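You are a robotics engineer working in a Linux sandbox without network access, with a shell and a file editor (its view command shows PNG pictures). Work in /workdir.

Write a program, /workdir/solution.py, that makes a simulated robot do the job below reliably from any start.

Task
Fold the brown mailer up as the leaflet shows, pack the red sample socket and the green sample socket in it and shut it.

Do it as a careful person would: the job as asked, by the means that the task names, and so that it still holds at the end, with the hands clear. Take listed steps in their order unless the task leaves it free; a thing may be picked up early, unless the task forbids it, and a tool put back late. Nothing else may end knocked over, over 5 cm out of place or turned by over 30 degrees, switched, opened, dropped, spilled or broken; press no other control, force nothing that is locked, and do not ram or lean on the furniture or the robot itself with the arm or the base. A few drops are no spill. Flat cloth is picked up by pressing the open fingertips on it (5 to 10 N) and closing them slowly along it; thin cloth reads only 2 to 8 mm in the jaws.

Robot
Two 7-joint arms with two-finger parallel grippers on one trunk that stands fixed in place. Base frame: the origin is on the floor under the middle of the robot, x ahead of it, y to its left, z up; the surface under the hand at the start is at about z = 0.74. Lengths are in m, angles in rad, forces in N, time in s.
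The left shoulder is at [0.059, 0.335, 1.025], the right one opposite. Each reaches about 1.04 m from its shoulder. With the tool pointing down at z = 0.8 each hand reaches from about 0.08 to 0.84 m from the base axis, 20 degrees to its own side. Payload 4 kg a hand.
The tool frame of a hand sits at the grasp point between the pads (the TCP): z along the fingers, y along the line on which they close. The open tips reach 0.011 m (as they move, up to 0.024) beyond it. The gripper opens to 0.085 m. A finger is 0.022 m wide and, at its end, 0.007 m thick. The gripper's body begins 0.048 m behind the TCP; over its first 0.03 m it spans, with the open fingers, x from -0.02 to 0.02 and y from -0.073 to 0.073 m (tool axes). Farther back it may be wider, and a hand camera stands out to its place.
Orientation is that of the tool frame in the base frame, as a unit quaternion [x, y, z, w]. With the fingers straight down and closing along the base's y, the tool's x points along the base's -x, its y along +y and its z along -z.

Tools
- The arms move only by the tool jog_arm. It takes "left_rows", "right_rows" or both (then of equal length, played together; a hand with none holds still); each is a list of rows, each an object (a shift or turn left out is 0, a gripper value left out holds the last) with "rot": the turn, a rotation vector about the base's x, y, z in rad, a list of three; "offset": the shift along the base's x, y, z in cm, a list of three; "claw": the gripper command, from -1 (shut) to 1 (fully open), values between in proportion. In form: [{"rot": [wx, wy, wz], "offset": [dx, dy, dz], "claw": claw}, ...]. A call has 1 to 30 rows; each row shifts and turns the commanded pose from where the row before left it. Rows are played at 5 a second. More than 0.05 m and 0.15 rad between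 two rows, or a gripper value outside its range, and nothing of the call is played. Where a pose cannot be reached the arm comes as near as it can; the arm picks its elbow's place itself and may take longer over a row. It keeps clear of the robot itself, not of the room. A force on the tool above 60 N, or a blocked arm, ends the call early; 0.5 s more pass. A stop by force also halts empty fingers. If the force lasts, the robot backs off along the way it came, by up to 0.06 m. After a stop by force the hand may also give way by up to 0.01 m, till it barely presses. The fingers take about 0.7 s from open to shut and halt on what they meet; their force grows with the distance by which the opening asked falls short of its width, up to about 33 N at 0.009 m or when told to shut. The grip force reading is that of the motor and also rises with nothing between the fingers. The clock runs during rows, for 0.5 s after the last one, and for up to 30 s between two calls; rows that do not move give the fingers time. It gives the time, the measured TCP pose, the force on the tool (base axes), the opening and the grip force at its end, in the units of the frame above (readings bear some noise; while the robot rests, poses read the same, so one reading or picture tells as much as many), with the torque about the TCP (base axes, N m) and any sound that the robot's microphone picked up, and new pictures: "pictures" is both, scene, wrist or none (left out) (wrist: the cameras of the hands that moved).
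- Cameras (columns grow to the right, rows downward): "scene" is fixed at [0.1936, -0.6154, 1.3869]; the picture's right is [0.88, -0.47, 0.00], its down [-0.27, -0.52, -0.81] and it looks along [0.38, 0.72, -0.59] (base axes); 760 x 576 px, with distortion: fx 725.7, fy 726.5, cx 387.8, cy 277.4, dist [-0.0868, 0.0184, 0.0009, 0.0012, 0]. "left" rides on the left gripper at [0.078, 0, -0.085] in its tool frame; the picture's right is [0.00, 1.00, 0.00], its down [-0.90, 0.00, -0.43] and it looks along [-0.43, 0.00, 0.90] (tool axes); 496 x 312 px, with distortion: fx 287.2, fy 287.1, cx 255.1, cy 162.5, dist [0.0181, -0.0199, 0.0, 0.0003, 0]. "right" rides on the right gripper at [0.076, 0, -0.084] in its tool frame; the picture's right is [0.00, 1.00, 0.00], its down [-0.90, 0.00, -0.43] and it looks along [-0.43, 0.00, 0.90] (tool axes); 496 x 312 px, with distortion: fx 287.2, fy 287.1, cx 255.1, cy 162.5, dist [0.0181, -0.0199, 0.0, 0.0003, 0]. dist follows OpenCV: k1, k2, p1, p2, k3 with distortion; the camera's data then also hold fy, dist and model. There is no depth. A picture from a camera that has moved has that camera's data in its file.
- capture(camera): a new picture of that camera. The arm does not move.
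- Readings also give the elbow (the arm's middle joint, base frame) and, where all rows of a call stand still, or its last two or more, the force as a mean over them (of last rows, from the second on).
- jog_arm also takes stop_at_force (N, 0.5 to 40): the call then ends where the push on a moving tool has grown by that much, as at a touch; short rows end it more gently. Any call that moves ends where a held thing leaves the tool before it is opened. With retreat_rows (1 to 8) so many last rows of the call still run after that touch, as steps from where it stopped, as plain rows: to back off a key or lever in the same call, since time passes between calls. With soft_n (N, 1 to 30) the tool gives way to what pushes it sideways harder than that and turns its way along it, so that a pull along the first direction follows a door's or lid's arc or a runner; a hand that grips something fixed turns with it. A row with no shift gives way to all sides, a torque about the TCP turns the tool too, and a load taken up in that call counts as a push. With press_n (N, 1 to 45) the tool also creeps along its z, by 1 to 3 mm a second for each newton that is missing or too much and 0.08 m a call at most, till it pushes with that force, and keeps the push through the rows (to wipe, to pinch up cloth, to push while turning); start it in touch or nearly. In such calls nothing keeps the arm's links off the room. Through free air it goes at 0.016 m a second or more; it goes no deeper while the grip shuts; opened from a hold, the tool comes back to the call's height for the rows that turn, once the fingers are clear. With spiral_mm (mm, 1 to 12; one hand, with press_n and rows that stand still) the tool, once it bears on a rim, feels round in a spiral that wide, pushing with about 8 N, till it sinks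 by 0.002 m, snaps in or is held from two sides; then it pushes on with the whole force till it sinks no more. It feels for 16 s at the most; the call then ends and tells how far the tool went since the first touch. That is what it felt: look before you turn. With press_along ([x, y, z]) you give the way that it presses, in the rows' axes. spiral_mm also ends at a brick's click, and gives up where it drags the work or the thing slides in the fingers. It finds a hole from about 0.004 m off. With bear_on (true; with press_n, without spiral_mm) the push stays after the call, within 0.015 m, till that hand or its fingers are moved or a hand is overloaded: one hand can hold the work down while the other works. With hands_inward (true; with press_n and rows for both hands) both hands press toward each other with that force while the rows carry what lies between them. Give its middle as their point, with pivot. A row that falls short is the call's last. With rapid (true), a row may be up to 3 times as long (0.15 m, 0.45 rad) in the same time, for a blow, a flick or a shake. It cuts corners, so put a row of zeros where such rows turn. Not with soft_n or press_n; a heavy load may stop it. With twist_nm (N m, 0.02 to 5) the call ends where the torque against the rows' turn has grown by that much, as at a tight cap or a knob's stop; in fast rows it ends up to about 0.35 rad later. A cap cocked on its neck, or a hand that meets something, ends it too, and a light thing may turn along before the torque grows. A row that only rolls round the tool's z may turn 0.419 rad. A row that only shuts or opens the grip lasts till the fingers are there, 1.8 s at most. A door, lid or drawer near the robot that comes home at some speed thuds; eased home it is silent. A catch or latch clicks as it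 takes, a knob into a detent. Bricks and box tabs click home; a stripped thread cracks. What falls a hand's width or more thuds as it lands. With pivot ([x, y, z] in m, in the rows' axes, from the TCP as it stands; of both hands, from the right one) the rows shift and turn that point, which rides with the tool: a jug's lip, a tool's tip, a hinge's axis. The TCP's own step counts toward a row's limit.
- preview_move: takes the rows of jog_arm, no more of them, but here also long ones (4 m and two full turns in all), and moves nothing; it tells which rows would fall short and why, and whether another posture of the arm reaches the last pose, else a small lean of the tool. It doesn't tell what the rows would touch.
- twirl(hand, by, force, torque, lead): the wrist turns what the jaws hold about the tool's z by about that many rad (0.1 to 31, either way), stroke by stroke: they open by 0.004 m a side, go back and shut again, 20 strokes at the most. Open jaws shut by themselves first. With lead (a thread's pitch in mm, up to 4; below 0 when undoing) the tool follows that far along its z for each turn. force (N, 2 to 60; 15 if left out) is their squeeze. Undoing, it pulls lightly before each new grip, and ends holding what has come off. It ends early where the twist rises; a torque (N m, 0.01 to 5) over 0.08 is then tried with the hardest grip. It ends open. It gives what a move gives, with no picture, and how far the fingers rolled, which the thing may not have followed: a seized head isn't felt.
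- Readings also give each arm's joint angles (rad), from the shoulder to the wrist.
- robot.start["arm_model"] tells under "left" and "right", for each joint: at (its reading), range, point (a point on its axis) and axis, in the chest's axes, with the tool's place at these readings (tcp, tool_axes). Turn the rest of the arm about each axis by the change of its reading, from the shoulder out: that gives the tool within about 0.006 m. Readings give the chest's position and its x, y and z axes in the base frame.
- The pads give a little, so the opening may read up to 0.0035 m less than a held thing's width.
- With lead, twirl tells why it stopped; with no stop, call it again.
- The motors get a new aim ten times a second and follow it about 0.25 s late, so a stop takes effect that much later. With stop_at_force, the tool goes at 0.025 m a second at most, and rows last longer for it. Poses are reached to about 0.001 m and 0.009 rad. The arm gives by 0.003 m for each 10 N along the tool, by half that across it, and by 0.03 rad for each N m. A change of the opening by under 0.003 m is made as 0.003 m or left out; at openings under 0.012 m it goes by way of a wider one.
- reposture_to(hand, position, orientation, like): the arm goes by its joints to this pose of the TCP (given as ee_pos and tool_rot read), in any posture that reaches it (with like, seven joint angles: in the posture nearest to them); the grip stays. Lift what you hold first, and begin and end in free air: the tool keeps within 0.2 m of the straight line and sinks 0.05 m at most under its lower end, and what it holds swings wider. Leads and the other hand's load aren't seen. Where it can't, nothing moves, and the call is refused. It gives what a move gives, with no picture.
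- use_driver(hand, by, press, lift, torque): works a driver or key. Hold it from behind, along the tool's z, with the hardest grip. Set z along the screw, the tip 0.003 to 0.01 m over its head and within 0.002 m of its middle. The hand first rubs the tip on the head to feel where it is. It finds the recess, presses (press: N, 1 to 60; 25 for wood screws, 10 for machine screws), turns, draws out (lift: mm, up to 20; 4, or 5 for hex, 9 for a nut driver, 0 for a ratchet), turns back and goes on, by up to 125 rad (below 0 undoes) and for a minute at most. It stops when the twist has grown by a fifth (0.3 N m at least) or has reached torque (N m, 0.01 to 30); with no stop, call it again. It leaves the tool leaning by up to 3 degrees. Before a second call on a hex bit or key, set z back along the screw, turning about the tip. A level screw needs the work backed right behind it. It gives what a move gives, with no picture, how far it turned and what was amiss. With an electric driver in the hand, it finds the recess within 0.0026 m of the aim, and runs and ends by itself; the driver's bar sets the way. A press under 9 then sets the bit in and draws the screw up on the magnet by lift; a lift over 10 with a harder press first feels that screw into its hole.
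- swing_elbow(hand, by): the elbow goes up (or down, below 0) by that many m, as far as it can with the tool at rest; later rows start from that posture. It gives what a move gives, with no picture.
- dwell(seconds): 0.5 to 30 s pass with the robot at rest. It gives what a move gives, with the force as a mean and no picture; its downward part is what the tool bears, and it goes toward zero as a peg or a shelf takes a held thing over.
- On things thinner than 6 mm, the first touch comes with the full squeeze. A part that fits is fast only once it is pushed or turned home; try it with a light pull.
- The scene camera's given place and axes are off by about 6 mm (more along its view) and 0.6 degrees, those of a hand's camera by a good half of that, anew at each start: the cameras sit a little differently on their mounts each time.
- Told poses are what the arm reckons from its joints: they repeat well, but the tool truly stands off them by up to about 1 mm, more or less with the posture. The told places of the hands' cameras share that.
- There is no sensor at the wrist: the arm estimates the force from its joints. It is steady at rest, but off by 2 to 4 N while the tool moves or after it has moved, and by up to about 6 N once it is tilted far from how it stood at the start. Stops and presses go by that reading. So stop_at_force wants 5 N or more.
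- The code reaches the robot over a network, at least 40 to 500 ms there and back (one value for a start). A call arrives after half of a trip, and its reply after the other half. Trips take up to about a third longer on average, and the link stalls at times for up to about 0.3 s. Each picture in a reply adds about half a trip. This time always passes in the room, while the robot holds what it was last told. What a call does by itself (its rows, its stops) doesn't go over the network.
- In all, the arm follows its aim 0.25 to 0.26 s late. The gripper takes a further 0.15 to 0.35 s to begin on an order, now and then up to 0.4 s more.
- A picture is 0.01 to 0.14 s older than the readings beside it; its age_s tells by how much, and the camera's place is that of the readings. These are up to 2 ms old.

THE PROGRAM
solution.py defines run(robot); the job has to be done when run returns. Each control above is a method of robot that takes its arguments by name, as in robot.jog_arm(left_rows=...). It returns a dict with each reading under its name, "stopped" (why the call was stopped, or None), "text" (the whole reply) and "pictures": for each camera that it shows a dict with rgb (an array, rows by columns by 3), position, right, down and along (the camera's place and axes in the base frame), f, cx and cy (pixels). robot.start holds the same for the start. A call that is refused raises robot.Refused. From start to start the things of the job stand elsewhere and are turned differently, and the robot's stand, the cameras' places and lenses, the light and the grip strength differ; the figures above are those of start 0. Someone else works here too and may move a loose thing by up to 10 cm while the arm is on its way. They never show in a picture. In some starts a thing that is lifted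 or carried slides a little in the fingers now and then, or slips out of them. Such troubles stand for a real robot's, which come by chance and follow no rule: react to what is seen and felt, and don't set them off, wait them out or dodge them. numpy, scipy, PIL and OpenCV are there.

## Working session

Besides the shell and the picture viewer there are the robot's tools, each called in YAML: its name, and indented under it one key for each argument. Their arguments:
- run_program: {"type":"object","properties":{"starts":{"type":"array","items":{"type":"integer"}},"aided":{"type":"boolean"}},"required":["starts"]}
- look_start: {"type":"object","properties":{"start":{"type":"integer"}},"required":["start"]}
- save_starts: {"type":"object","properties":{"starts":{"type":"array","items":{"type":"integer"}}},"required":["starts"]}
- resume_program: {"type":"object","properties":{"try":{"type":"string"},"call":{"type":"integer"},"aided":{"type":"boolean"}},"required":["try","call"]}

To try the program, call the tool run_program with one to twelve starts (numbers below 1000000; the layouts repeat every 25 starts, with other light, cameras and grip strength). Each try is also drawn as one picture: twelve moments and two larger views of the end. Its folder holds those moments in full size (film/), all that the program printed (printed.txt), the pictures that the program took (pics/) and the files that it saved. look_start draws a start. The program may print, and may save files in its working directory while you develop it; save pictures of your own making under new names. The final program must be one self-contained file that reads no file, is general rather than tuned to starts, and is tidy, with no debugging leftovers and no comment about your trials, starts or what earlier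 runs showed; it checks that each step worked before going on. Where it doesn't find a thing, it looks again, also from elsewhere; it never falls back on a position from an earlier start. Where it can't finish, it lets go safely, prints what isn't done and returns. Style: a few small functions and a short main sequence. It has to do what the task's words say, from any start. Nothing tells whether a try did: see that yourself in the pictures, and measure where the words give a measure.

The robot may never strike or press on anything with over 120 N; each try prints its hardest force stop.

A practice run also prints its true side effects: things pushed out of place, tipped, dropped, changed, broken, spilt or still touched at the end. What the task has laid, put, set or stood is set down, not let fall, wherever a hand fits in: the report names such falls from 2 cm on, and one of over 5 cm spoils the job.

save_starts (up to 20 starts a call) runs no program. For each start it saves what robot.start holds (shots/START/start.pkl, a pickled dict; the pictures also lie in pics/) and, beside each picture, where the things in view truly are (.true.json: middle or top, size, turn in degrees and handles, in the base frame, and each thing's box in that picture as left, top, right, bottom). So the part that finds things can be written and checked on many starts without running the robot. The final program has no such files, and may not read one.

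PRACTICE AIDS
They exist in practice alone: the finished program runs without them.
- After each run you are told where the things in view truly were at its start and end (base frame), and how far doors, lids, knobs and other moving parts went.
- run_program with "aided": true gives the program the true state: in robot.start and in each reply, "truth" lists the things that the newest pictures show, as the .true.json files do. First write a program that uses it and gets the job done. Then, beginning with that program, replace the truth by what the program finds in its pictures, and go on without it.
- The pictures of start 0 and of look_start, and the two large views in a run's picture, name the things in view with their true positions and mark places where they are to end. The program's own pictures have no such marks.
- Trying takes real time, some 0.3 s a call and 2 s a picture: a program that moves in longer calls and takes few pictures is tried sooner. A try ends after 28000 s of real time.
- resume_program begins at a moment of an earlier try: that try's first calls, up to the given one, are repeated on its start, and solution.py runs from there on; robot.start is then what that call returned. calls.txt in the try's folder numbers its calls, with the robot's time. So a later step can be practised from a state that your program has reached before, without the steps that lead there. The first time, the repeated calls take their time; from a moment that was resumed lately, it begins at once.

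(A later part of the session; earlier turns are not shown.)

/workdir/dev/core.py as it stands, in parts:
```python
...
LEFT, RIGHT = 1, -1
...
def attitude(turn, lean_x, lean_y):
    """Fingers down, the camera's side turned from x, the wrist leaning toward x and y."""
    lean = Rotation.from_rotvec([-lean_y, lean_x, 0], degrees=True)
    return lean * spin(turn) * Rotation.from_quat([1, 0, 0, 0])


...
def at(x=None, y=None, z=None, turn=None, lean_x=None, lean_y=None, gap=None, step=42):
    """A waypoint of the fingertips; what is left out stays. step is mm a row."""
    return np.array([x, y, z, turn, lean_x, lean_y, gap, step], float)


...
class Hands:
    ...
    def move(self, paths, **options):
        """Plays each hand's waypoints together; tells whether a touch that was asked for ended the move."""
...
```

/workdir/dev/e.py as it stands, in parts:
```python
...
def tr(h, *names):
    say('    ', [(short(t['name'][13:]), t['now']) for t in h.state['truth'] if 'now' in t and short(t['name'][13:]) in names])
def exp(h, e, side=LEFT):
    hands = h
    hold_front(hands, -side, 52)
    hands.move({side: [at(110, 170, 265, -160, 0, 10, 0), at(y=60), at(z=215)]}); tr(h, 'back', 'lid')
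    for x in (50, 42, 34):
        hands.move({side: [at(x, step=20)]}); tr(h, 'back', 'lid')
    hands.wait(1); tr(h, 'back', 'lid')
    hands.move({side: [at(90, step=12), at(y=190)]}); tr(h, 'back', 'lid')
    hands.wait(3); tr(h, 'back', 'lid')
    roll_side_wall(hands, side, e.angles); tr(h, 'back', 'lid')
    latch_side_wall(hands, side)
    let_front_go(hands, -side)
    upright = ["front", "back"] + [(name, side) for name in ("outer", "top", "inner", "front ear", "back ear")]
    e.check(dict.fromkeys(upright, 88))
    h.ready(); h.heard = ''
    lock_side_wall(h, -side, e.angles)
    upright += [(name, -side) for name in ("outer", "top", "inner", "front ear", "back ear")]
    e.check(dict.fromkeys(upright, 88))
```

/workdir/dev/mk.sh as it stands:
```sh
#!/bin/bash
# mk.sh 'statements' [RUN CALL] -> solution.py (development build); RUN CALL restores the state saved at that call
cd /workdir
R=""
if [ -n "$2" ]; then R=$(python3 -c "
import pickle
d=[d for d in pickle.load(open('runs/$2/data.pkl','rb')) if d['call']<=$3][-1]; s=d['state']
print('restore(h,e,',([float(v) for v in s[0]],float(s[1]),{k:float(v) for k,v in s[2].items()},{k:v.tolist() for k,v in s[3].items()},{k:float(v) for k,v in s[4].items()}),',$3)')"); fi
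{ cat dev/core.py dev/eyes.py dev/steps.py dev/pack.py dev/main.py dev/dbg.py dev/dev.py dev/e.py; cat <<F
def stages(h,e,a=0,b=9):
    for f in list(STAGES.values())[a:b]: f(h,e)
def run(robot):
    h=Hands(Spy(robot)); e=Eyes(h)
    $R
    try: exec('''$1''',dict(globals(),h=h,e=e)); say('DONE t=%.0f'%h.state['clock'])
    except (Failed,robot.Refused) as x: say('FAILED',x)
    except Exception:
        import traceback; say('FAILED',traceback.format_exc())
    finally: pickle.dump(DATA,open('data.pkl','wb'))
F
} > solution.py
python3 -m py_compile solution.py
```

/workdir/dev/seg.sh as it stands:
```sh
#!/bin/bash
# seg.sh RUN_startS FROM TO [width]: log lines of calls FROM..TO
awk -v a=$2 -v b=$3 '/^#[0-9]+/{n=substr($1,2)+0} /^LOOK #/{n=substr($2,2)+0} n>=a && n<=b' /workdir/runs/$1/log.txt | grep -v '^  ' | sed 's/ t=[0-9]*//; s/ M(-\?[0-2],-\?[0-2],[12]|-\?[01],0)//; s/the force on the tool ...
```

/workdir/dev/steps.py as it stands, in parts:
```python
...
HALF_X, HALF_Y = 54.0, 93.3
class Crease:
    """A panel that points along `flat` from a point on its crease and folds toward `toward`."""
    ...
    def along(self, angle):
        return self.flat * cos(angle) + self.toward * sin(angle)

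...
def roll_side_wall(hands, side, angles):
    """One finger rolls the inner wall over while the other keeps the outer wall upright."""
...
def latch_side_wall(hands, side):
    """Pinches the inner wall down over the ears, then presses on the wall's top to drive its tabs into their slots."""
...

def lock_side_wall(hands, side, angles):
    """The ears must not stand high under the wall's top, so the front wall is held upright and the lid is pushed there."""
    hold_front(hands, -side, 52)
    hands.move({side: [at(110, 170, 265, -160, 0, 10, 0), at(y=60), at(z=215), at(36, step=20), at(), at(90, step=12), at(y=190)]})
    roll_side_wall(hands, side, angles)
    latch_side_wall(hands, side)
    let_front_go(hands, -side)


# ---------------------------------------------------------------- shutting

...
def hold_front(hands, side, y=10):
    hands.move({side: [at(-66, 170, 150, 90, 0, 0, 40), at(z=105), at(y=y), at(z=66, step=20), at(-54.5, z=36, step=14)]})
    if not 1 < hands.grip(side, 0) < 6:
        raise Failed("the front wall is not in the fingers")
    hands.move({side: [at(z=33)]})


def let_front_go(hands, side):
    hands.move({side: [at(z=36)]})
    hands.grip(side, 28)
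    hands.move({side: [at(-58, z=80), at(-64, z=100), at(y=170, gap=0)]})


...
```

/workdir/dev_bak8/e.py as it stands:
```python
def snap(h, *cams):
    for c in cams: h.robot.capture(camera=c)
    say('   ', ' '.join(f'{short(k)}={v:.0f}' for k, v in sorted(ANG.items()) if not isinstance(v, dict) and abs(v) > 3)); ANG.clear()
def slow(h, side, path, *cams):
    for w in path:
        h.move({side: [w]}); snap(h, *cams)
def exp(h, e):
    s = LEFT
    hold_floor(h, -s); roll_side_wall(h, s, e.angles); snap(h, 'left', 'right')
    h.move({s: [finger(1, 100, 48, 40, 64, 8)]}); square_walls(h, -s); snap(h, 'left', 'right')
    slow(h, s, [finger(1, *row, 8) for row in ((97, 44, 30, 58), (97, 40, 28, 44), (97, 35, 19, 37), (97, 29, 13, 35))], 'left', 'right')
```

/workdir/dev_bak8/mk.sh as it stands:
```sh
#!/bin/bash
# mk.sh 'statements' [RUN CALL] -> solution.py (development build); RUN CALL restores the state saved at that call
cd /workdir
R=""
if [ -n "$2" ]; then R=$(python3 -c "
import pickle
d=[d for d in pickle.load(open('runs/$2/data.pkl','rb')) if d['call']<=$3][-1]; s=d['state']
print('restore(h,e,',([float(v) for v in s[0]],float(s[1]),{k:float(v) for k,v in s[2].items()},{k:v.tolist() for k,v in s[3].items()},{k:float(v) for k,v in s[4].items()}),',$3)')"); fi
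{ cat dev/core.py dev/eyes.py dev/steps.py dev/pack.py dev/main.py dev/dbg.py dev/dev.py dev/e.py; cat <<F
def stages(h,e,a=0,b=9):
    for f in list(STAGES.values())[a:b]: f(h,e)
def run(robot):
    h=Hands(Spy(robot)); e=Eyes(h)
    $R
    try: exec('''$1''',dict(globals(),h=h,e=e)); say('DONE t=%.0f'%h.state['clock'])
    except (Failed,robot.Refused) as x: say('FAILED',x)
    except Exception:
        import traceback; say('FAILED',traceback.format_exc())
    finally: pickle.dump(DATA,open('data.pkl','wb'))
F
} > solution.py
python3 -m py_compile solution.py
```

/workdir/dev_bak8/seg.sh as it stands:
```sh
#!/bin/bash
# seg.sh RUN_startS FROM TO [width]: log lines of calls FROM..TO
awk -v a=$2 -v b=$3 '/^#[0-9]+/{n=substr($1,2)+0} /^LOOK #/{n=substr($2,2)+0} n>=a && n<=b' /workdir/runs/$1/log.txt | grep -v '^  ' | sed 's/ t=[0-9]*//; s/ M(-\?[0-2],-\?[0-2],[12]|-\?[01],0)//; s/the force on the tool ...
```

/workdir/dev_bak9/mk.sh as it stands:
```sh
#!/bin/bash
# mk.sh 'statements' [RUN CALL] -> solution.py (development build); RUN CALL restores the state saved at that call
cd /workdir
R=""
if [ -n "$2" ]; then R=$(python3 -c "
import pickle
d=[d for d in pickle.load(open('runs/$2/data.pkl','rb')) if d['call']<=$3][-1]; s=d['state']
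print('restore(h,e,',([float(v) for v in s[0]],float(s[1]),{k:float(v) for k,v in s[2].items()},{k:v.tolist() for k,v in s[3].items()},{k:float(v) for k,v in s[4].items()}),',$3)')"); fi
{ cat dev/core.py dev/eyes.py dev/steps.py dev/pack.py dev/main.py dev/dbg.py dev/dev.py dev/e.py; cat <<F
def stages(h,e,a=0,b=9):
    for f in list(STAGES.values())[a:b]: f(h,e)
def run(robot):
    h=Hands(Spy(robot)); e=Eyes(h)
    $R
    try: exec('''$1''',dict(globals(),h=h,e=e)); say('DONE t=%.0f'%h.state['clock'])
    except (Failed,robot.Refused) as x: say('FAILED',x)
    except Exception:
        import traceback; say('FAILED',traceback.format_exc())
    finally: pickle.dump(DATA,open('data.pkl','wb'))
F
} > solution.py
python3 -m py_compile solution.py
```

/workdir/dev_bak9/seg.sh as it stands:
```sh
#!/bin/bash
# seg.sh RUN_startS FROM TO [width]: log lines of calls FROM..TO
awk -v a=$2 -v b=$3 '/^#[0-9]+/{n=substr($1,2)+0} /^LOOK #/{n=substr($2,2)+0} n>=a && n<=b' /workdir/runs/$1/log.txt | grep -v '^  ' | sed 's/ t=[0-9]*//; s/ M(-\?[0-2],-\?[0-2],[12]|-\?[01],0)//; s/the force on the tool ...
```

```bash
cd /workdir && for s in 173 168 169 172 163 154 157 153; do echo == $s; grep -E "lid=|back=|^LOOK" runs/046_start$s/log.txt | awk '{ o=$1" "$2; if ($1=="LOOK") {o=$2" "$3$4" "$NF} else if ($1=="truth") o="  T"; for(i=3;i<=NF;i++) if ($i ~ /^(lid|back)=/ && $1!="LOOK") o=o" "$i; printf "%s; ", o}' | cut -c1-1500; echo; done
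```

```text
== 173
#14 flat(493,-79,15) [0,0,0]; #33 frontL [84,0,-0]; #40 p lid=4; #42 _back_wa back=86 lid=16; #44 _back_wa back=41 lid=7; #51 raise_backL [84,42,6]; #57 e_back_w back=136; #58 e_back_w back=142; #59 wait back=148 lid=4; #60 e_back_w back=87; #61 e_back_w lid=8; #67 crease_backL [78,86,10];   T lid=8; #73 grip0 back=84; #77 ront_go back=82; #85 slide_boxL [85,81,10];   T lid=8; #90 ears back=87; #91 ears back=83; #104 earsL [82,81,7];   T lid=7; #109 ears back=87; #110 ears back=82; #123 earsR [83,81,7];   T lid=6; #144 raiseR [82,81,7];   T lid=6; #162 raiseL [82,81,7];   T lid=6; #166 front back=80; #168 side_wal back=88; #173 _side_wa back=86; #190 lockL [90,87,8];   T lid=7; #191 front back=88; #208 lockR [91,88,9];   T lid=7; #228 lockR [91,90,6];   T lid=8; #250 lockR [90,90,6];   T lid=7; #271 lockR [91,90,6];   T lid=7; 

== 168
#14 flat(303,87,-11) [0,0,0]; #44 drag_flatR [-0,0,-0]; #62 frontR [85,0,-1]; #81 p back=15 lid=24; #82 p back=-0 lid=5; #83 _back_wa back=86 lid=17; #85 _back_wa back=40 lid=8; #92 raise_backL [85,41,5]; #98 e_back_w back=137; #99 e_back_w back=144; #100 wait back=149 lid=4; #101 e_back_w back=88; #102 e_back_w lid=9; #108 crease_backL [77,87,11];   T lid=9; #123 grip0 back=85; #126 _box back=83; #135 slide_boxR [85,82,10];   T lid=8; #143 ears back=86; #144 ears back=82; #157 earsL [83,80,8];   T lid=7; #165 ears back=86; #166 ears back=83; #179 earsR [82,82,8];   T lid=7; #201 raiseR [82,82,7];   T lid=7; #221 raiseL [82,82,8];   T lid=7; #228 grip0 back=81; #230 side_wal back=87; #233 wait back=85; #252 lockL [90,88,7];   T lid=7; #253 t=633 back=88; #259 side_wal back=90; #271 lockR [91,90,7];   T lid=8; #299 ront_go lid=-2; #305 lockR [91,86,-1]; #306 t=770 back=87; #313 side_wal back=91 lid=2; #333 grip28 lid=-2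; #340 lockR [91,87,-2]; #341 t=853 back=87; #348 side_wal back=91 lid=2; #368 grip28 lid=-2; #375 lockR [91,87,-1]; 

== 169
#12 flat(415,22,4) [0,0,0]; #34 frontR [85,0,-0]; #43 p back=16 lid=22; #44 p back=-0 lid=4; #45 _back_wa back=86 lid=15; #47 _back_wa back=42 lid=7; #54 raise_backR [85,42,5]; #60 e_back_w back=137; #61 e_back_w back=143; #62 wait back=149 lid=4; #63 e_back_w back=88; #64 e_back_w lid=8; #70 crease_backR [77,87,11];   T lid=8; #72 grip0 back=86; #74 _box back=84; #84 slide_boxR [85,82,9];   T lid=7; #90 ears back=86; #91 ears back=84; #104 earsL [83,82,8];   T lid=6; #109 ears back=87; #110 ears back=83; #123 earsR [82,82,7];   T lid=6; #143 raiseR [82,82,7];   T lid=6; #163 raiseL [82,82,6];   T lid=6; #169 front back=81; #171 side_wal back=89; #175 _side_wa back=87; #193 lockL [91,88,8];   T lid=7; #197 side_wal back=90; #217 _side_wa lid=-3; #226 lockR [90,86,-1]; #228 front back=87; #232 side_wal back=91 lid=2; #250 _side_wa lid=-2; #259 lockR [91,87,-0]; #261 front back=87; #265 side_wal back=91 lid=2; #283 _side_wa lid=-2; #292 lockR [90,87,0]; #294 front back=88; #298 side_wal back=91 lid=2; #316 _side_wa lid=-11; #318 grip28 lid=-2; #325 lockR [89,87,-2]; 

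== 172
#12 flat(336,30,-16) [0,0,0]; #36 frontR [85,1,-1]; #47 p back=14 lid=25; #48 p back=-0 lid=5; #49 _back_wa back=86 lid=17; #51 _back_wa back=40 lid=8; #58 raise_backR [85,41,7]; #66 e_back_w back=137; #67 e_back_w back=144; #68 wait back=149 lid=4; #69 e_back_w back=88; #70 e_back_w lid=9; #76 crease_backR [76,87,11];   T lid=9; #84 grip0 back=86; #96 slide_boxR [85,83,10];   T lid=9; #103 ears back=82; #116 earsL [83,80,10];   T lid=7; #121 ears back=87; #122 ears back=84; #124 ears back=82; #135 earsR [83,81,9];   T lid=7; #155 raiseR [82,82,8];   T lid=7; #175 raiseL [82,82,8];   T lid=7; #183 side_wal back=89; #184 side_wal back=87; #205 lockL [91,88,8];   T lid=8; #209 side_wal back=90; #231 ront_go lid=-4; #237 lockR [89,85,-2];   T lid=-4; #239 front back=86; #243 side_wal back=91 lid=2; #263 grip28 lid=-2; #270 lockR [89,86,-1]; #272 front back=87; #276 side_wal back=91 lid=2; #297 ront_go lid=-2; #303 lockR [89,87,-2]; #305 front back=87; #309 side_wal back=91 lid=2; #329 grip28 lid=-2; #336 lockR [91,87,-1]; 

== 163
#12 flat(484,-17,-30) [0,0,0]; #32 frontR [84,0,-0]; #41 p lid=5; #42 _back_wa back=86 lid=17; #44 _back_wa back=41 lid=8; #51 raise_backR [85,42,5]; #58 e_back_w back=137; #59 e_back_w back=143; #60 wait back=148 lid=4; #61 e_back_w back=88; #62 e_back_w lid=9; #68 crease_backR [77,87,10];   T lid=9; #70 grip0 back=86; #82 slide_boxR [85,83,10];   T lid=8; #89 ears back=83; #90 wait back=81; #102 earsL [83,78,11];   T lid=7; #107 ears back=87; #108 ears back=81; #121 earsR [82,81,8];   T lid=7; #142 raiseR [82,81,7];   T lid=7; #160 raiseL [81,81,7];   T lid=7; #166 side_wal back=89; #167 side_wal back=77; #179 _side_wa back=79; #194 lockL [85,77,14];   T lid=8; #200 side_wal back=89; #227 lockL [85,84,9];   T lid=8; #229 front back=84; #233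 side_wal back=89; #245 _side_wa back=86; #260 lockL [85,85,8];   T lid=8; #263 grip0 back=84; #266 side_wal back=89; #283 _side_wa back=87; #295 lockL [85,86,8];   T lid=7; 

== 154
#12 flat(327,95,-4) [0,0,0]; #35 frontR [85,1,-1]; #44 p back=17 lid=20; #45 p back=0 lid=3; #46 _back_wa back=87 lid=13; #48 _back_wa back=41 lid=6; #55 raise_backL [86,42,5]; #63 e_back_w back=137; #64 e_back_w back=143; #65 wait back=149 lid=3; #66 e_back_w back=88; #67 e_back_w lid=6; #73 crease_backL [79,86,8];   T lid=6; #79 grip0 back=86; #82 _box back=84; #91 slide_boxR [85,83,6];   T lid=6; #99 ears back=86; #100 ears back=81; #113 earsL [83,80,6];   T lid=5; #121 ears back=87; #122 ears back=83; #135 earsR [84,81,6];   T lid=5; #157 raiseR [83,81,6];   T lid=5; #177 raiseL [82,81,6];   T lid=5; #186 side_wal back=87; #208 lockL [90,88,5];   T lid=6; #215 side_wal back=90; #228 _side_wa lid=4; #237 lockR [90,90,2];   T lid=4; #263 pack_socketred [91,90,3];   T lid=4; #288 pack_socketgreen [91,90,3];   T lid=4; #304 slide_boxR [91,90,3];   T lid=4; #309 grip0 lid=0; #310 flap lid=2; #322 flapR [91,90,2];   T lid=4; #339 wingL [91,90,3];   T lid=4; #356 wingR [91,90,2];   T lid=4; #359 lid lid=12; #360 lid lid=57; #361 lid lid=62; #362 lid lid=69; #363 lid lid=91; #373 shut_lidR [90,92,88]; 

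== 157
#12 flat(419,-63,-13) [0,0,0]; #43 frontL [85,0,-0]; #63 p back=18 lid=19; #64 p back=1 lid=2; #65 _back_wa back=88 lid=12; #67 _back_wa back=42 lid=5; #74 raise_backL [85,42,2]; #80 e_back_w back=138; #81 e_back_w back=143; #82 wait back=148 lid=3; #83 e_back_w back=88; #84 e_back_w lid=6; #90 crease_backL [79,86,8];   T lid=6; #105 grip0 back=85; #107 _box back=83; #117 slide_boxL [85,78,15];   T lid=6; #122 ears back=87; #123 ears back=82; #136 earsL [83,73,18];   T lid=5; #141 ears back=87; #142 ears back=82; #155 earsR [83,74,18];   T lid=5; #175 raiseR [83,74,18];   T lid=5; #193 raiseL [82,74,17];   T lid=5; #201 side_wal back=88; #223 lockL [90,87,6];   T lid=5; #227 side_wal back=90; #231 _side_wa back=88; #249 lockR [90,89,6];   T lid=5; #272 pack_socketred [90,89,5];   T lid=5; #294 pack_socketgreen [90,89,5];   T lid=5; #299 grip0 lid=0; #300 flap lid=3; #312 flapL [90,90,3];   T lid=4; #330 wingL [90,90,2];   T lid=4; #347 wingR [90,90,2];   T lid=3; #350 lid lid=11; #351 lid lid=55; #353 t=856 lid=63; #354 lid lid=66; #355 lid lid=91; #364 shut_lidR [89,92,91]; 

== 153
#14 flat(367,206,23) [0,0,0]; #29 drag_flatR [-1,0,0]; #44 drag_flatR [-1,-0,0]; #59 drag_flatR [-1,-0,0]; #74 drag_flatR [-1,0,-0]; #98 frontR [5,0,0]; #120 frontR [86,0,0]; #131 raise_backL [86,1,-0]; #140 p back=11 lid=31; #141 p back=-0 lid=6; #142 _back_wa back=82 lid=24; #144 _back_wa back=40 lid=12; #152 raise_backL [86,41,8]; #160 e_back_w back=137; #161 e_back_w back=143 lid=10; #162 wait back=149 lid=5; #163 e_back_w back=89 lid=13; #170 crease_backL [75,87,17];   T lid=13; #189 grip0 back=87; #194 grip28 back=85; #200 t=613 lid=11; #205 slide_boxR [86,72,13];   T lid=11; #206 t=624 back=74; #213 ears back=86 lid=7; #214 ears back=93 lid=-1; #215 grip16 back=87; #228 earsL [82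,86,-0]; #238 grip16 back=84; #250 earsL [82,84,-0]; #272 earsL [82,83,-0]; #294 earsL [82,83,-0]; 
```

```bash
cd /workdir && dev/seg.sh 046_start163 160 194 200
```

```text
LOOK #160 raise L (491,-21,-8) e(1,-0,-0.5) mis0.004 Louter=39/? Linner=0/9 [81,81,7]
#162 front r(-54,52,35) F(-3,-1,2) j-15,40,-148 
#163 grip0 r(-54,52,34) F(-4,-1,3) j-15,40,-148 o3.0 front=90 
#164 front r(-54,52,34) F(-2,-1,4) j-15,40,-148 o3.0 
#166 side_wal l(89,190,215) F(1,-0,-1) j-70,85,127 back=89 
#167 side_wal l(-18,119,92) F(0,-0,-1) j-81,48,141 back=77 Lfe=89 Linner=13 Lwing=2 Louter=85 Lwalltop=6 
#168 side_wal l(-18,71,59) F(-0,-0,1) j-72,44,129 Lbe=95 Linner=24 Louter=90 Lwalltop=66 
#169 wait 
#170 _side_wa l(-18,79,18) F(-1,-1,1) j-56,60,113 Lbe=89 Linner=96 Lwalltop=61 
#171 _side_wa l(-18,91,19) F(-0,-2,-5) j-57,60,114 o9.2 M(0,1,3|0,1) Linner=121 Lwalltop=59 
#172 grip28 l(-18,90,20) F(0,-2,-1) j-57,60,114 Linner=119 Lwalltop=49 
#173 _side_wa l(-19,89,100) F(-1,1,-0) j-62,68,118 Lbe=86 Lfe=86 Linner=66 Louter=51 Lwalltop=37 
#174 grip0 l(-19,89,100) F(-2,1,-1) j-62,68,118 
#175 _side_wa l(-19,88,80) F(-0,-0,0) j-60,66,118 Linner=72 Lwalltop=40 
#176 _side_wa l(-15,85,73) F(-6,0,23) j-60,65,118 Lbe=95 Linner=75 
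#177 wait Lbe=98 Louter=53 
#178 _side_wa l(-15,89,79) F(-1,1,-0) j-61,67,118 Lbe=86 Linner=72 Louter=50 
#179 _side_wa l(-27,84,73) F(-6,-0,28) j-61,64,115 back=79 Lbe=97 Linner=76 Louter=53 
#180 wait Lbe=100 
#181 _side_wa l(-28,89,79) F(-0,1,-1) j-61,65,116 Lbe=86 Linner=72 Louter=50 
#182 _side_wa l(14,83,76) F(-7,-1,31) j-55,51,103 Lbe=100 Linner=75 Louter=55 
#183 wait Lbe=104 
#184 _side_wa l(14,89,79) F(-1,1,-0) j-56,53,104 Lbe=86 Louter=51 Router=37 
#185 _side_wa l(14,89,120) F(-1,1,-0) j-59,57,109 Linner=66 Lwalltop=38 
#186 ront_go r(-55,52,35) F(-2,-1,-0) j-15,40,-148 o3.0 M(-0,-1,3|-1,1) 
#187 grip28 r(-55,51,36) F(-2,-1,-0) j-15,40,-148 front=85 Lfe=84 
#188 ront_go r(-64,170,100) F(-2,-4,-0) j-18,42,-133 
#189  l(-10,150,250) F(0,-0,-0) j-77,71,127 r(-10,149,250) F(-2,-0,0) j-49,56,-35 
#192  l(-10,150,250) F(1,-2,-1) j-30,66,-17 r(-10,150,249) F(-3,-1,-0) j-96,69,98 
LOOK #194 lock L NOT (491,-22,-9) e(1,0,0.1) back=77/? Lfe=93/84 Louter=50/? Lwalltop=53/38 Linner=50/66 [85,77,14]
```

```bash
cd /workdir
python3 - <<'E'
import re
p='dev/steps.py'; s=open(p).read()
old=s[s.index('def lock_side_wall'):s.index('# ---------------------------------------------------------------- shutting')]
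new='''def square_back_wall(hands, side, angles):
    """Takes a wing and tilts it, so that the back wall comes upright and the wings lean back, out of the side wall's way."""
    def grip(back, lid, gap=0, y=95, step=10):
        wall, tilt = Crease((HALF_X, y, 1.5), X, Z), 90 - back - lid
        return at(*wall.point + 69 * wall.along(back) + 55 * wall.along(back + lid), 0.67 * tilt - 90, 0.48 * tilt, 68, gap, step)

    back, lid = angles["back"], angles["lid"]
    hands.move({side: [at(55, 190, 190, -90, 0, 68, 50), grip(back, lid, 50, 165, 30), grip(back, lid, 50, step=25)]})
    hands.grip(side, 0)
    hands.move({side: [grip(90, -10), grip(91, -22), at(), grip(91, -4)]})
    hands.grip(side, 30)
    hands.move({side: [at(y=200, z=175)]})


def lock_side_wall(hands, side, angles):
    """The ears must not stand high under the wall's top, so the front and back walls are set upright first."""
    hold_front(hands, -side, 52)
    square_back_wall(hands, side, angles)
    roll_side_wall(hands, side, angles)
    latch_side_wall(hands, side)
    let_front_go(hands, -side)


'''
open(p,'w').write(s.replace(old,new))
E
python3 - <<'E'
exec(open('/workdir/dev/core.py').read())
for t in (10,22):
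    a=Rotation.from_euler('y',t,degrees=True)*attitude(-90,0,68); b=attitude(-90+.67*t,.48*t,68)
    print(np.degrees((a*b.inv()).as_rotvec()))
E
cat dev/loc.py; cat /tmp/kw.txt; cat dev/lf.sh
```

```text
[-0.17965104  0.04050438  0.03558788]
[-0.85402377  0.1103929   0.21304015]
"""loc.py 'python statements' [from_state] [to_state] : runs steps in the replica"""
import sys,os; sys.path.insert(0,'/workdir/dev'); os.chdir('/workdir')
import sim
for f in('core','steps','dbg','e'): exec(open(f'dev/{f}.py').read())
LOG=sys.stdout
kw=eval(os.environ.get('KW','{}')); r=sim.Robot(**kw); h=Hands(r)
if len(sys.argv)>2 and sys.argv[2]!='-':
    st,hd=pickle.load(open(f'/tmp/st_{sys.argv[2]}.pkl','rb')); r.restore(st); h=Hands(r); h.heading=hd
    for s in NAME: h.aim[s]=(r.aim[NAME[s]][0]*1000,r.aim[NAME[s]][1]); h.gap[s]=r.claw[NAME[s]]*1000; h.goal[s]=h.aim[s]
    for t in r.truth():
        if 'now' in t: LAST[t['name']]=t['now']
else: h.heading={1:-180,-1:180}
def locate(h): true_frame(h)
def snap(h,*c): pass
def up(h):
    h.move({s:[at(y=max(h.tip(s)[1],150),z=max(h.tip(s)[2],130)),at(-10,150,250,-165,0,20,OPEN)] for s in NAME}); true_frame(h)
def A(): return {(n,s):r.angle(NAME[s]+" "+k) for s in NAME for n,k in (("outer","outer wall"),("top","wall top"),("inner","inner wall"))}
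locate(h)
try: exec(sys.argv[1])
finally:
    if len(sys.argv)>3: pickle.dump((r.state(),h.heading),open(f'/tmp/st_{sys.argv[3]}.pkl','wb'))
    if FILM: sim.sheet(eval('FILM'+os.environ.get('SEL','[-12:]')))
dict(angles={'front wall':(86,146),'back wall':(85,144),'lid':(9,15),**{f'{s} {e} ear':(-11,-19) for s in('left','right') for e in('front','back')}})
#!/bin/bash
sed 's/ t=[0-9]*//; s/ M(-\?[0-2],-\?[0-2],[12]|-\?[01],0)//; s/ F(-\?0,-\?0,-\?0)//; s/lidwing/wing/g; s/tuckflap/flap/g; s/ear//g' | cut -c1-${1:-200}
```

```bash
cd /workdir && sed -i 's/^def A(): return {/def A(): return {"back":r.angle("back wall"),"lid":r.angle("lid"),"front":r.angle("front wall")}|{/' dev/loc.py && KW=$(cat /tmp/kw.txt) python3 dev/loc.py 'up(h); print(A()); lock_side_wall(h,LEFT,A()); up(h); print(A()); h.heard=""; lock_side_wall(h,RIGHT,A()); print(A())' raised | dev/lf.sh
```

```text
#1  l(-10,150,250) r(-10,150,250) F(-0,0,0)  
{'back': 85.03999109191703, 'lid': 8.892154111941931, 'front': 86.28553135168731, ('outer', 1): 42.02007624070423, ('top', 1): -0.05901679011886533, ('inner', 1): 10.688902962138021, ('outer', -1): 41
#3 front r(-54,52,36)  
#5 front r(-55,52,34) F(-0,0,4) o3.0 front=90 Lfe=86  R.link~front:7 R.knuckle~front:4
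#6 e_back_w l(56,95,125)  R.link~front:7 R.knuckle~front:4
#8 e_back_w l(57,95,125) F(2,-0,-1) o3.0 M(-3,1,2|2,0) lid=3 Rfe=87  R.link~front:6 R.knuckle~front:4 L.link~Lwing:1 L.knuckle~Lwing:2
#10 e_back_w l(55,200,175) lid=9  L.link~Lwing:3 L.knuckle~Lwing:2 R.link~front:6 R.knuckle~front:4
#11 side_wal l(-19,120,91) F(0,1,0) Lbe=89 Lfe=89 Linner=16 Louter=85 Lwalltop=4  L.bplate>Linner:1N R.link~front:6 R.knuckle~front:4
#12 side_wal l(-19,72,60) F(-0,1,3) Linner=27 Louter=90 Lwalltop=63  R.link~front:6 R.knuckle~front:4
#13 wait  R.link~front:6 R.knuckle~front:4
#14 _side_wa l(-19,79,18) F(-0,-2,2) Linner=55 Lwalltop=102  R.link~front:6 R.knuckle~front:4 L~R:23 L.link~Louter:1 L.knuckle~Louter:3 L.link~Ltop:3 L.knuckle~Ltop:4 L.link~Lfront:6 L.knuckle~Lfront:
#15 _side_wa l(-19,91,20) F(0,-1,2) o9.5 Linner=90 Lwalltop=90  hd: click, click L.link~Lfront:5 L.link~Louter:1 L.link~Ltop:3 L.knuckle~Lfront:5 L.knuckle~Louter:2 L.knuckle~Ltop:3 R.link~front:6 R.k
#17 _side_wa l(-19,89,100)  L.link~Ltop:4 L.knuckle~Lfront:6 L.knuckle~Louter:2 L.knuckle~Ltop:4 L.link~Lfront:6 L.link~Linner:2 L.knuckle~Linner:2 R.link~front:6 R.knuckle~front:3 L~R:22 bcoupler/box
#19 _side_wa l(-19,89,80)  R.link~front:6 R.knuckle~front:3 L~R:23 bcoupler/box
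#20 _side_wa l(-19,89,120)  R.link~front:6 R.knuckle~front:3 L~R:23 bcoupler/box
#21 ront_go r(-55,52,36) o3.0 M(-1,0,3|0,1) Rfe=84  R.link~front:6 R.knuckle~front:3
#23 ront_go r(-64,170,100) front=87  R.knuckle~front:6 L~R:24 bcoupler/box
#25  l(-10,150,250) r(-10,150,250) F(-0,0,0)  
{'back': 85.43761955256747, 'lid': 8.891108250954654, 'front': 87.1325284832728, ('outer', 1): 89.94304103486807, ('top', 1): 90.00165731643507, ('inner', 1): 89.99997903882138, ('outer', -1): 41.9722
#27 front l(-54,52,36)  
#29 front l(-55,52,34) F(-0,0,4) o3.0 front=90  L.knuckle~front:4 L.link~front:7
#30 e_back_w r(55,95,125)  L.link~front:7 L.knuckle~front:4
#32 e_back_w r(57,95,125) F(1,-0,-1) o3.0 M(-3,-1,2|-1,0) lid=2 Rfe=87  L.link~front:6 L.knuckle~front:4 R.link~Rwing:2 R.knuckle~Rwing:2
#34 e_back_w r(55,200,175) lid=6  L.link~front:6 L.knuckle~front:4 R.link~Rwing:3 R.knuckle~Rwing:3
#35 side_wal r(-19,120,91) F(0,1,0) Rbe=89 Rfe=89 Rinner=14 Router=86 Rwalltop=4  R.aplate>Rinner:1N L.link~front:6 L.knuckle~front:4
#36 side_wal r(-19,72,60) F(-0,1,3) Rinner=25 Router=90 Rwalltop=66  L.link~front:6 L.knuckle~front:4
#37 wait  L.link~front:6 L.knuckle~front:4
#38 _side_wa r(-19,80,18) F(-0,-2,3) Rinner=56 Rwalltop=101  L.link~front:6 L.knuckle~front:4 L~R:23 R.link~Router:2 R.knuckle~Router:3 R.link~Rtop:3 R.knuckle~Rtop:5 R.link~Rfront:7 R.knuckle~Rfront:
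#39 _side_wa r(-19,91,20) F(0,-1,2) o9.5 Rinner=90 Rwalltop=90  hd: click, click L.link~front:6 L.knuckle~front:3 R.link~Router:1 R.knuckle~Rfront:5 R.knuckle~Router:2 R.link~Rtop:3 R.knuckle~Rtop:3 R
#41 _side_wa r(-19,89,100)  L.link~front:6 L.knuckle~front:4 R.link~Rfront:6 R.link~Rtop:4 R.knuckle~Rfront:5 R.knuckle~Rtop:4 R.knuckle~Rinner:2 R.link~Router:3 R.knuckle~Router:2 L~R:22 box/acoupler
#43 _side_wa r(-19,89,80)  L.link~front:6 L.knuckle~front:3 L~R:23 box/acoupler
#44 _side_wa r(-19,89,120)  L.link~front:6 L.knuckle~front:3 L~R:23 box/acoupler
#45 ront_go l(-55,52,36) o3.0 M(-1,-0,3|-0,1)  L.link~front:6 L.knuckle~front:3
#47 ront_go l(-64,170,100)  L.knuckle~front:6 L~R:24 box/acoupler
{'back': 85.05262186094342, 'lid': 6.198203377959765, 'front': 88.4110255427592, ('outer', 1): 89.94488647354169, ('top', 1): 90.00166493639446, ('inner', 1): 90.00001601264763, ('outer', -1): 89.9501
```

```bash
cd /workdir && python3 - <<'E'
p='dev/e.py'; s=open(p).read()
s=s[:s.index('def exp(')]+'''def exp(h, e, side=LEFT):
    hands = h
    def grip(back, lid, gap=0, y=95, step=10):
        wall, tilt = Crease((HALF_X, y, 1.5), X, Z), 90 - back - lid
        return at(*wall.point + 69 * wall.along(back) + 55 * wall.along(back + lid), 0.67 * tilt - 90, 0.48 * tilt, 68, gap, step)
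    T = lambda: tr(h, 'back', 'lid', 'Lwing', 'Rwing', 'flap')
    hold_front(hands, -side, 52); T()
    back, lid = e.angles["back"], e.angles["lid"]
    for tw in (-15, -22, -30):
        hands.move({side: [at(55, 190, 190, -90, 0, 68, 50), grip(back, lid, 50, 165, 30), grip(back, lid, 50, step=25)]}); T()
        hands.grip(side, 0); T()
        hands.move({side: [grip(90, -10), grip(91, tw), at()]}); T()
        hands.move({side: [grip(91, -4)]}); T()
        hands.grip(side, 30); T()
        hands.move({side: [at(y=200, z=175)]}); T()
        back, lid = 88, 0
'''
open(p,'w').write(s)
E
dev/mk.sh 'exp(h,e)' 046_start173 162
```

```text
(no output)
```

resume_program:
  try: "046_start173"
  call: 162
  aided: true

```text
start 173: the program ran to its end; ended at 476 s after 22 calls; force stops 0; side effects: sample box front is still touched; picture: runs/047_start173/film.png
truly, at the start (base frame, m): brown mailer middle [0.493, -0.079, 0.741], turned -75.0 degrees; red sample socket middle [0.642, 0.229, 0.768], turned 16.0 degrees; brown mailer inside top [0.497, -0.078, 0.743], turned -75.0 degrees; green sample socket middle [0.714, -0.227, 0.768], turned -117.0 degrees; caged glass middle [0.563, -0.395, 0.794], turned 0.0 degrees; socket lid middle [0.641, 0.233, 0.794], turned to -0.0 degrees (shut 0.0, open 115.0); brown mailer left back ear middle [0.547, 0.054, 0.741], turned to 0.0 degrees (shut 90.0, open 0.0); brown mailer right inner wall middle [0.548, -0.275, 0.741], turned to 0.0 degrees (shut 90.0, open 0.0); brown mailer left inner wall middle [0.439, 0.117, 0.741], turned to 0.0 degrees (shut 90.0, open 0.0); brown mailer left wall top middle [0.449, 0.081, 0.741], turned to 0.0 degrees (shut 90.0, open 0.0); brown mailer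 left outer wall middle [0.459, 0.044, 0.741], turned to -0.0 degrees (shut 90.0, open 0.0); brown mailer right wall top middle [0.538, -0.239, 0.741], turned to 0.0 degrees (shut 90.0, open 0.0); brown mailer left lid wing middle [0.633, 0.071, 0.741], turned to 0.0 degrees (shut 90.0, open 0.0); brown mailer right outer wall middle [0.528, -0.202, 0.741], turned to -0.0 degrees (shut 90.0, open 0.0); socket lid middle [0.717, -0.229, 0.794], turned to -0.0 degrees (shut 0.0, open 115.0); brown mailer right front ear middle [0.44, -0.212, 0.741], turned to -0.0 degrees (shut 90.0, open 0.0)
truly, at the end (base frame, m): brown mailer middle [0.498, -0.078, 0.742], turned -88.0 degrees; red sample socket middle [0.642, 0.229, 0.768], turned 16.0 degrees; brown mailer inside top [0.502, -0.078, 0.743], turned -88.0 degrees; green sample socket middle [0.714, -0.227, 0.768], turned -117.0 degrees; brown mailer right front ear middle [0.471, -0.171, 0.775], turned to 84.5 degrees (shut 90.0, open 0.0); brown mailer front wall middle [0.444, -0.08, 0.776], turned to 89.8 degrees (shut 90.0, open 0.0); brown mailer right outer wall middle [0.502, -0.199, 0.762], turned to 36.3 degrees (shut 90.0, open 0.0); brown mailer right back ear middle [0.534, -0.169, 0.776], turned to 84.5 degrees (shut 90.0, open 0.0); brown mailer right wall top middle [0.503, -0.229, 0.784], turned to 1.2 degrees (shut 90.0, open 0.0); brown mailer back wall middle [0.555, -0.076, 0.776], turned to 85.4 degrees (shut 90.0, open 0.0); brown mailer left lid wing middle [0.561, 0.032, 0.862], turned to 0.6 degrees (shut 90.0, open 0.0); brown mailer left inner wall middle [0.492, 0.099, 0.812], turned to 8.4 degrees (shut 90.0, open 0.0); brown mailer right inner wall middle [0.504, -0.256, 0.811],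 turned to 8.4 degrees (shut 90.0, open 0.0); brown mailer lid middle [0.565, -0.076, 0.862], turned to -4.1 degrees (shut 90.0, open 0.0); brown mailer left front ear middle [0.465, 0.013, 0.775], turned to 84.6 degrees (shut 90.0, open 0.0); brown mailer right lid wing middle [0.569, -0.183, 0.862], turned to -0.0 degrees (shut 90.0, open 0.0)
truly, parts that move: socket lid turns from 0 (shut) to 115 (open) degrees: -0 at the start, -0 to -0 on the way, -0 at the end; brown mailer left back ear turns from 90 (shut) to 0 (open) degrees: 0 at the start, -27.7 to 145.4 on the way, 84.5 at the end; brown mailer right inner wall turns from 90 (shut) to 0 (open) degrees: 0 at the start, 0 to 24.3 on the way, 8.4 at the end; brown mailer left inner wall turns from 90 (shut) to 0 (open) degrees: 0 at the start, 0 to 24.2 on the way, 8.4 at the end; brown mailer left wall top turns from 90 (shut) to 0 (open) degrees: 0 at the start, -0.1 to 14.4 on the way, 1.2 at the end; brown mailer left outer wall turns from 90 (shut) to 0 (open) degrees: -0 at the start, -0 to 76.9 on the way, 36.8 at the end; brown mailer right wall top turns from 90 (shut) to 0 (open) degrees: 0 at the start, -0.7 to 14.2 on the way, 1.2 at the end; brown mailer left lid wing turns from 90 (shut) to 0 (open) degrees: 0 at the start, -1 to 6.7 on the way, 0.6 at the end
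```

```bash
cd /workdir && cut -c1-170 runs/047_start173/log.txt
```

```text
#164 front t=439 r(-55,52,36) F(-0,1,0) j-9,36,-124 M(0,-1,1|-0,0) back=81 front=81 Lbe=84 Lfe=83 lid=6 Rbe=84 Rfe=84 Rinner=8 Router=38 
#165 grip0 t=441 r(-55,52,34) F(-1,1,0) j-9,36,-124 o2.8 M(-0,-2,2|-0,0) front=90 
#166 front t=442 r(-55,52,34) F(-1,1,3) j-9,36,-124 o2.8 M(-0,-2,2|-0,0) 
     [('back', 80.1), ('lid', 6.4), ('Rwing', -0.0), ('Lwing', 0.5)]
#167  t=448 l(67,95,125) F(1,1,-1) j-77,31,77 M(-0,-2,2|-0,0) Linner=8 Louter=38 
     [('Lwing', 0.5), ('lid', 6.4), ('back', 79.7)]
#168 grip0 t=450 l(67,92,123) F(0,1,-1) j-77,31,77 o2.8 M(-0,-2,1|-0,0) 
     [('Lwing', 0.2), ('lid', 6.8), ('back', 80.9)]
#169  t=451 l(67,96,124) F(3,1,-1) j-76,38,71 o3.2 M(-2,-1,2|1,1) back=86 lid=-9 
     [('Lwing', -0.5), ('lid', -9.4), ('back', 85.8)]
#170  t=452 l(54,94,126) F(1,-1,-1) j-76,30,76 o2.8 M(-1,-1,2|1,0) back=90 lid=-3 
     [('Lwing', -0.3), ('lid', -3.3), ('back', 89.7)]
#171 grip30 t=454 l(55,96,126) F(1,1,-1) j-76,30,75 M(-0,-2,2|-0,0) back=86 
     [('Lwing', -0.3), ('lid', -1.4), ('back', 85.7)]
#172  t=455 l(56,201,175) F(-0,0,-1) j-82,45,76 M(-0,-2,2|-0,0) lid=-1 
     [('back', 85.1), ('Lwing', -0.3), ('lid', -1.3), ('Rwing', -0.0)]
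#173  t=457 l(58,94,125) F(1,1,-1) j-77,30,76 M(-0,-2,2|-0,0) 
     [('Lwing', -0.3), ('lid', -1.3), ('back', 84.7)]
#174 grip0 t=459 l(59,91,123) F(2,0,-1) j-77,30,76 o2.8 M(-0,-2,1|-0,0) back=88 
     [('Lwing', -0.3), ('lid', 0.1), ('back', 87.9)]
#175  t=460 l(75,95,122) F(3,-2,-0) j-76,43,67 o3.2 M(-3,1,3|1,1) back=84 lid=-14 
     [('Lwing', -1.0), ('lid', -13.7), ('back', 83.5)]
#176  t=462 l(54,94,125) F(2,-1,-2) j-77,30,75 o2.8 M(-2,1,2|1,0) back=90 lid=-3 
     [('Lwing', -1.0), ('lid', -3.3), ('back', 89.7)]
#177 grip30 t=463 l(53,96,125) F(0,1,-1) j-76,30,74 M(-0,-2,2|-0,0) back=86 lid=-1 
     [('Lwing', -0.8), ('lid', -1.2), ('back', 86.2)]
#178  t=465 l(56,201,175) F(-1,1,-1) j-81,45,77 M(-0,-2,2|-0,0) 
     [('back', 85.8), ('Lwing', -0.8), ('lid', -1.2), ('Rwing', -0.0)]
#179  t=468 l(58,96,126) F(-1,1,-1) j-77,29,76 M(-0,-2,2|-0,0) 
     [('Lwing', -0.8), ('lid', -1.2), ('back', 85.5)]
#180 grip0 t=469 l(58,93,124) F(-2,1,-1) j-77,29,76 o2.8 M(-0,-2,1|-0,0) 
     [('Lwing', 0.2), ('lid', 0.1), ('back', 88.1)]
#181  t=471 l(82,96,119) F(3,1,0) j-74,49,63 o3.2 M(-3,0,2|1,0) back=84 lid=-22 
     [('Lwing', -0.2), ('lid', -21.6), ('back', 83.9), ('flap', 1.1)]
#182  t=473 l(53,94,125) F(3,1,1) j-77,30,74 o2.8 M(-2,-1,2|-0,0) back=91 lid=-4 Router=36 
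     [('Lwing', -0.6), ('lid', -4.0), ('back', 90.7)]
#183 grip30 t=474 l(53,95,125) F(1,0,-0) j-77,31,74 M(-1,-2,2|-0,0) back=86 
     [('Lwing', -0.5), ('lid', -4.2), ('back', 86.4)]
#184  t=476 l(55,199,174) F(0,1,-0) j-82,45,76 M(-0,-2,2|-0,0) 
     [('back', 85.5), ('Lwing', 0.6), ('lid', -4.1), ('Rwing', -0.0)]
DONE t=476
```

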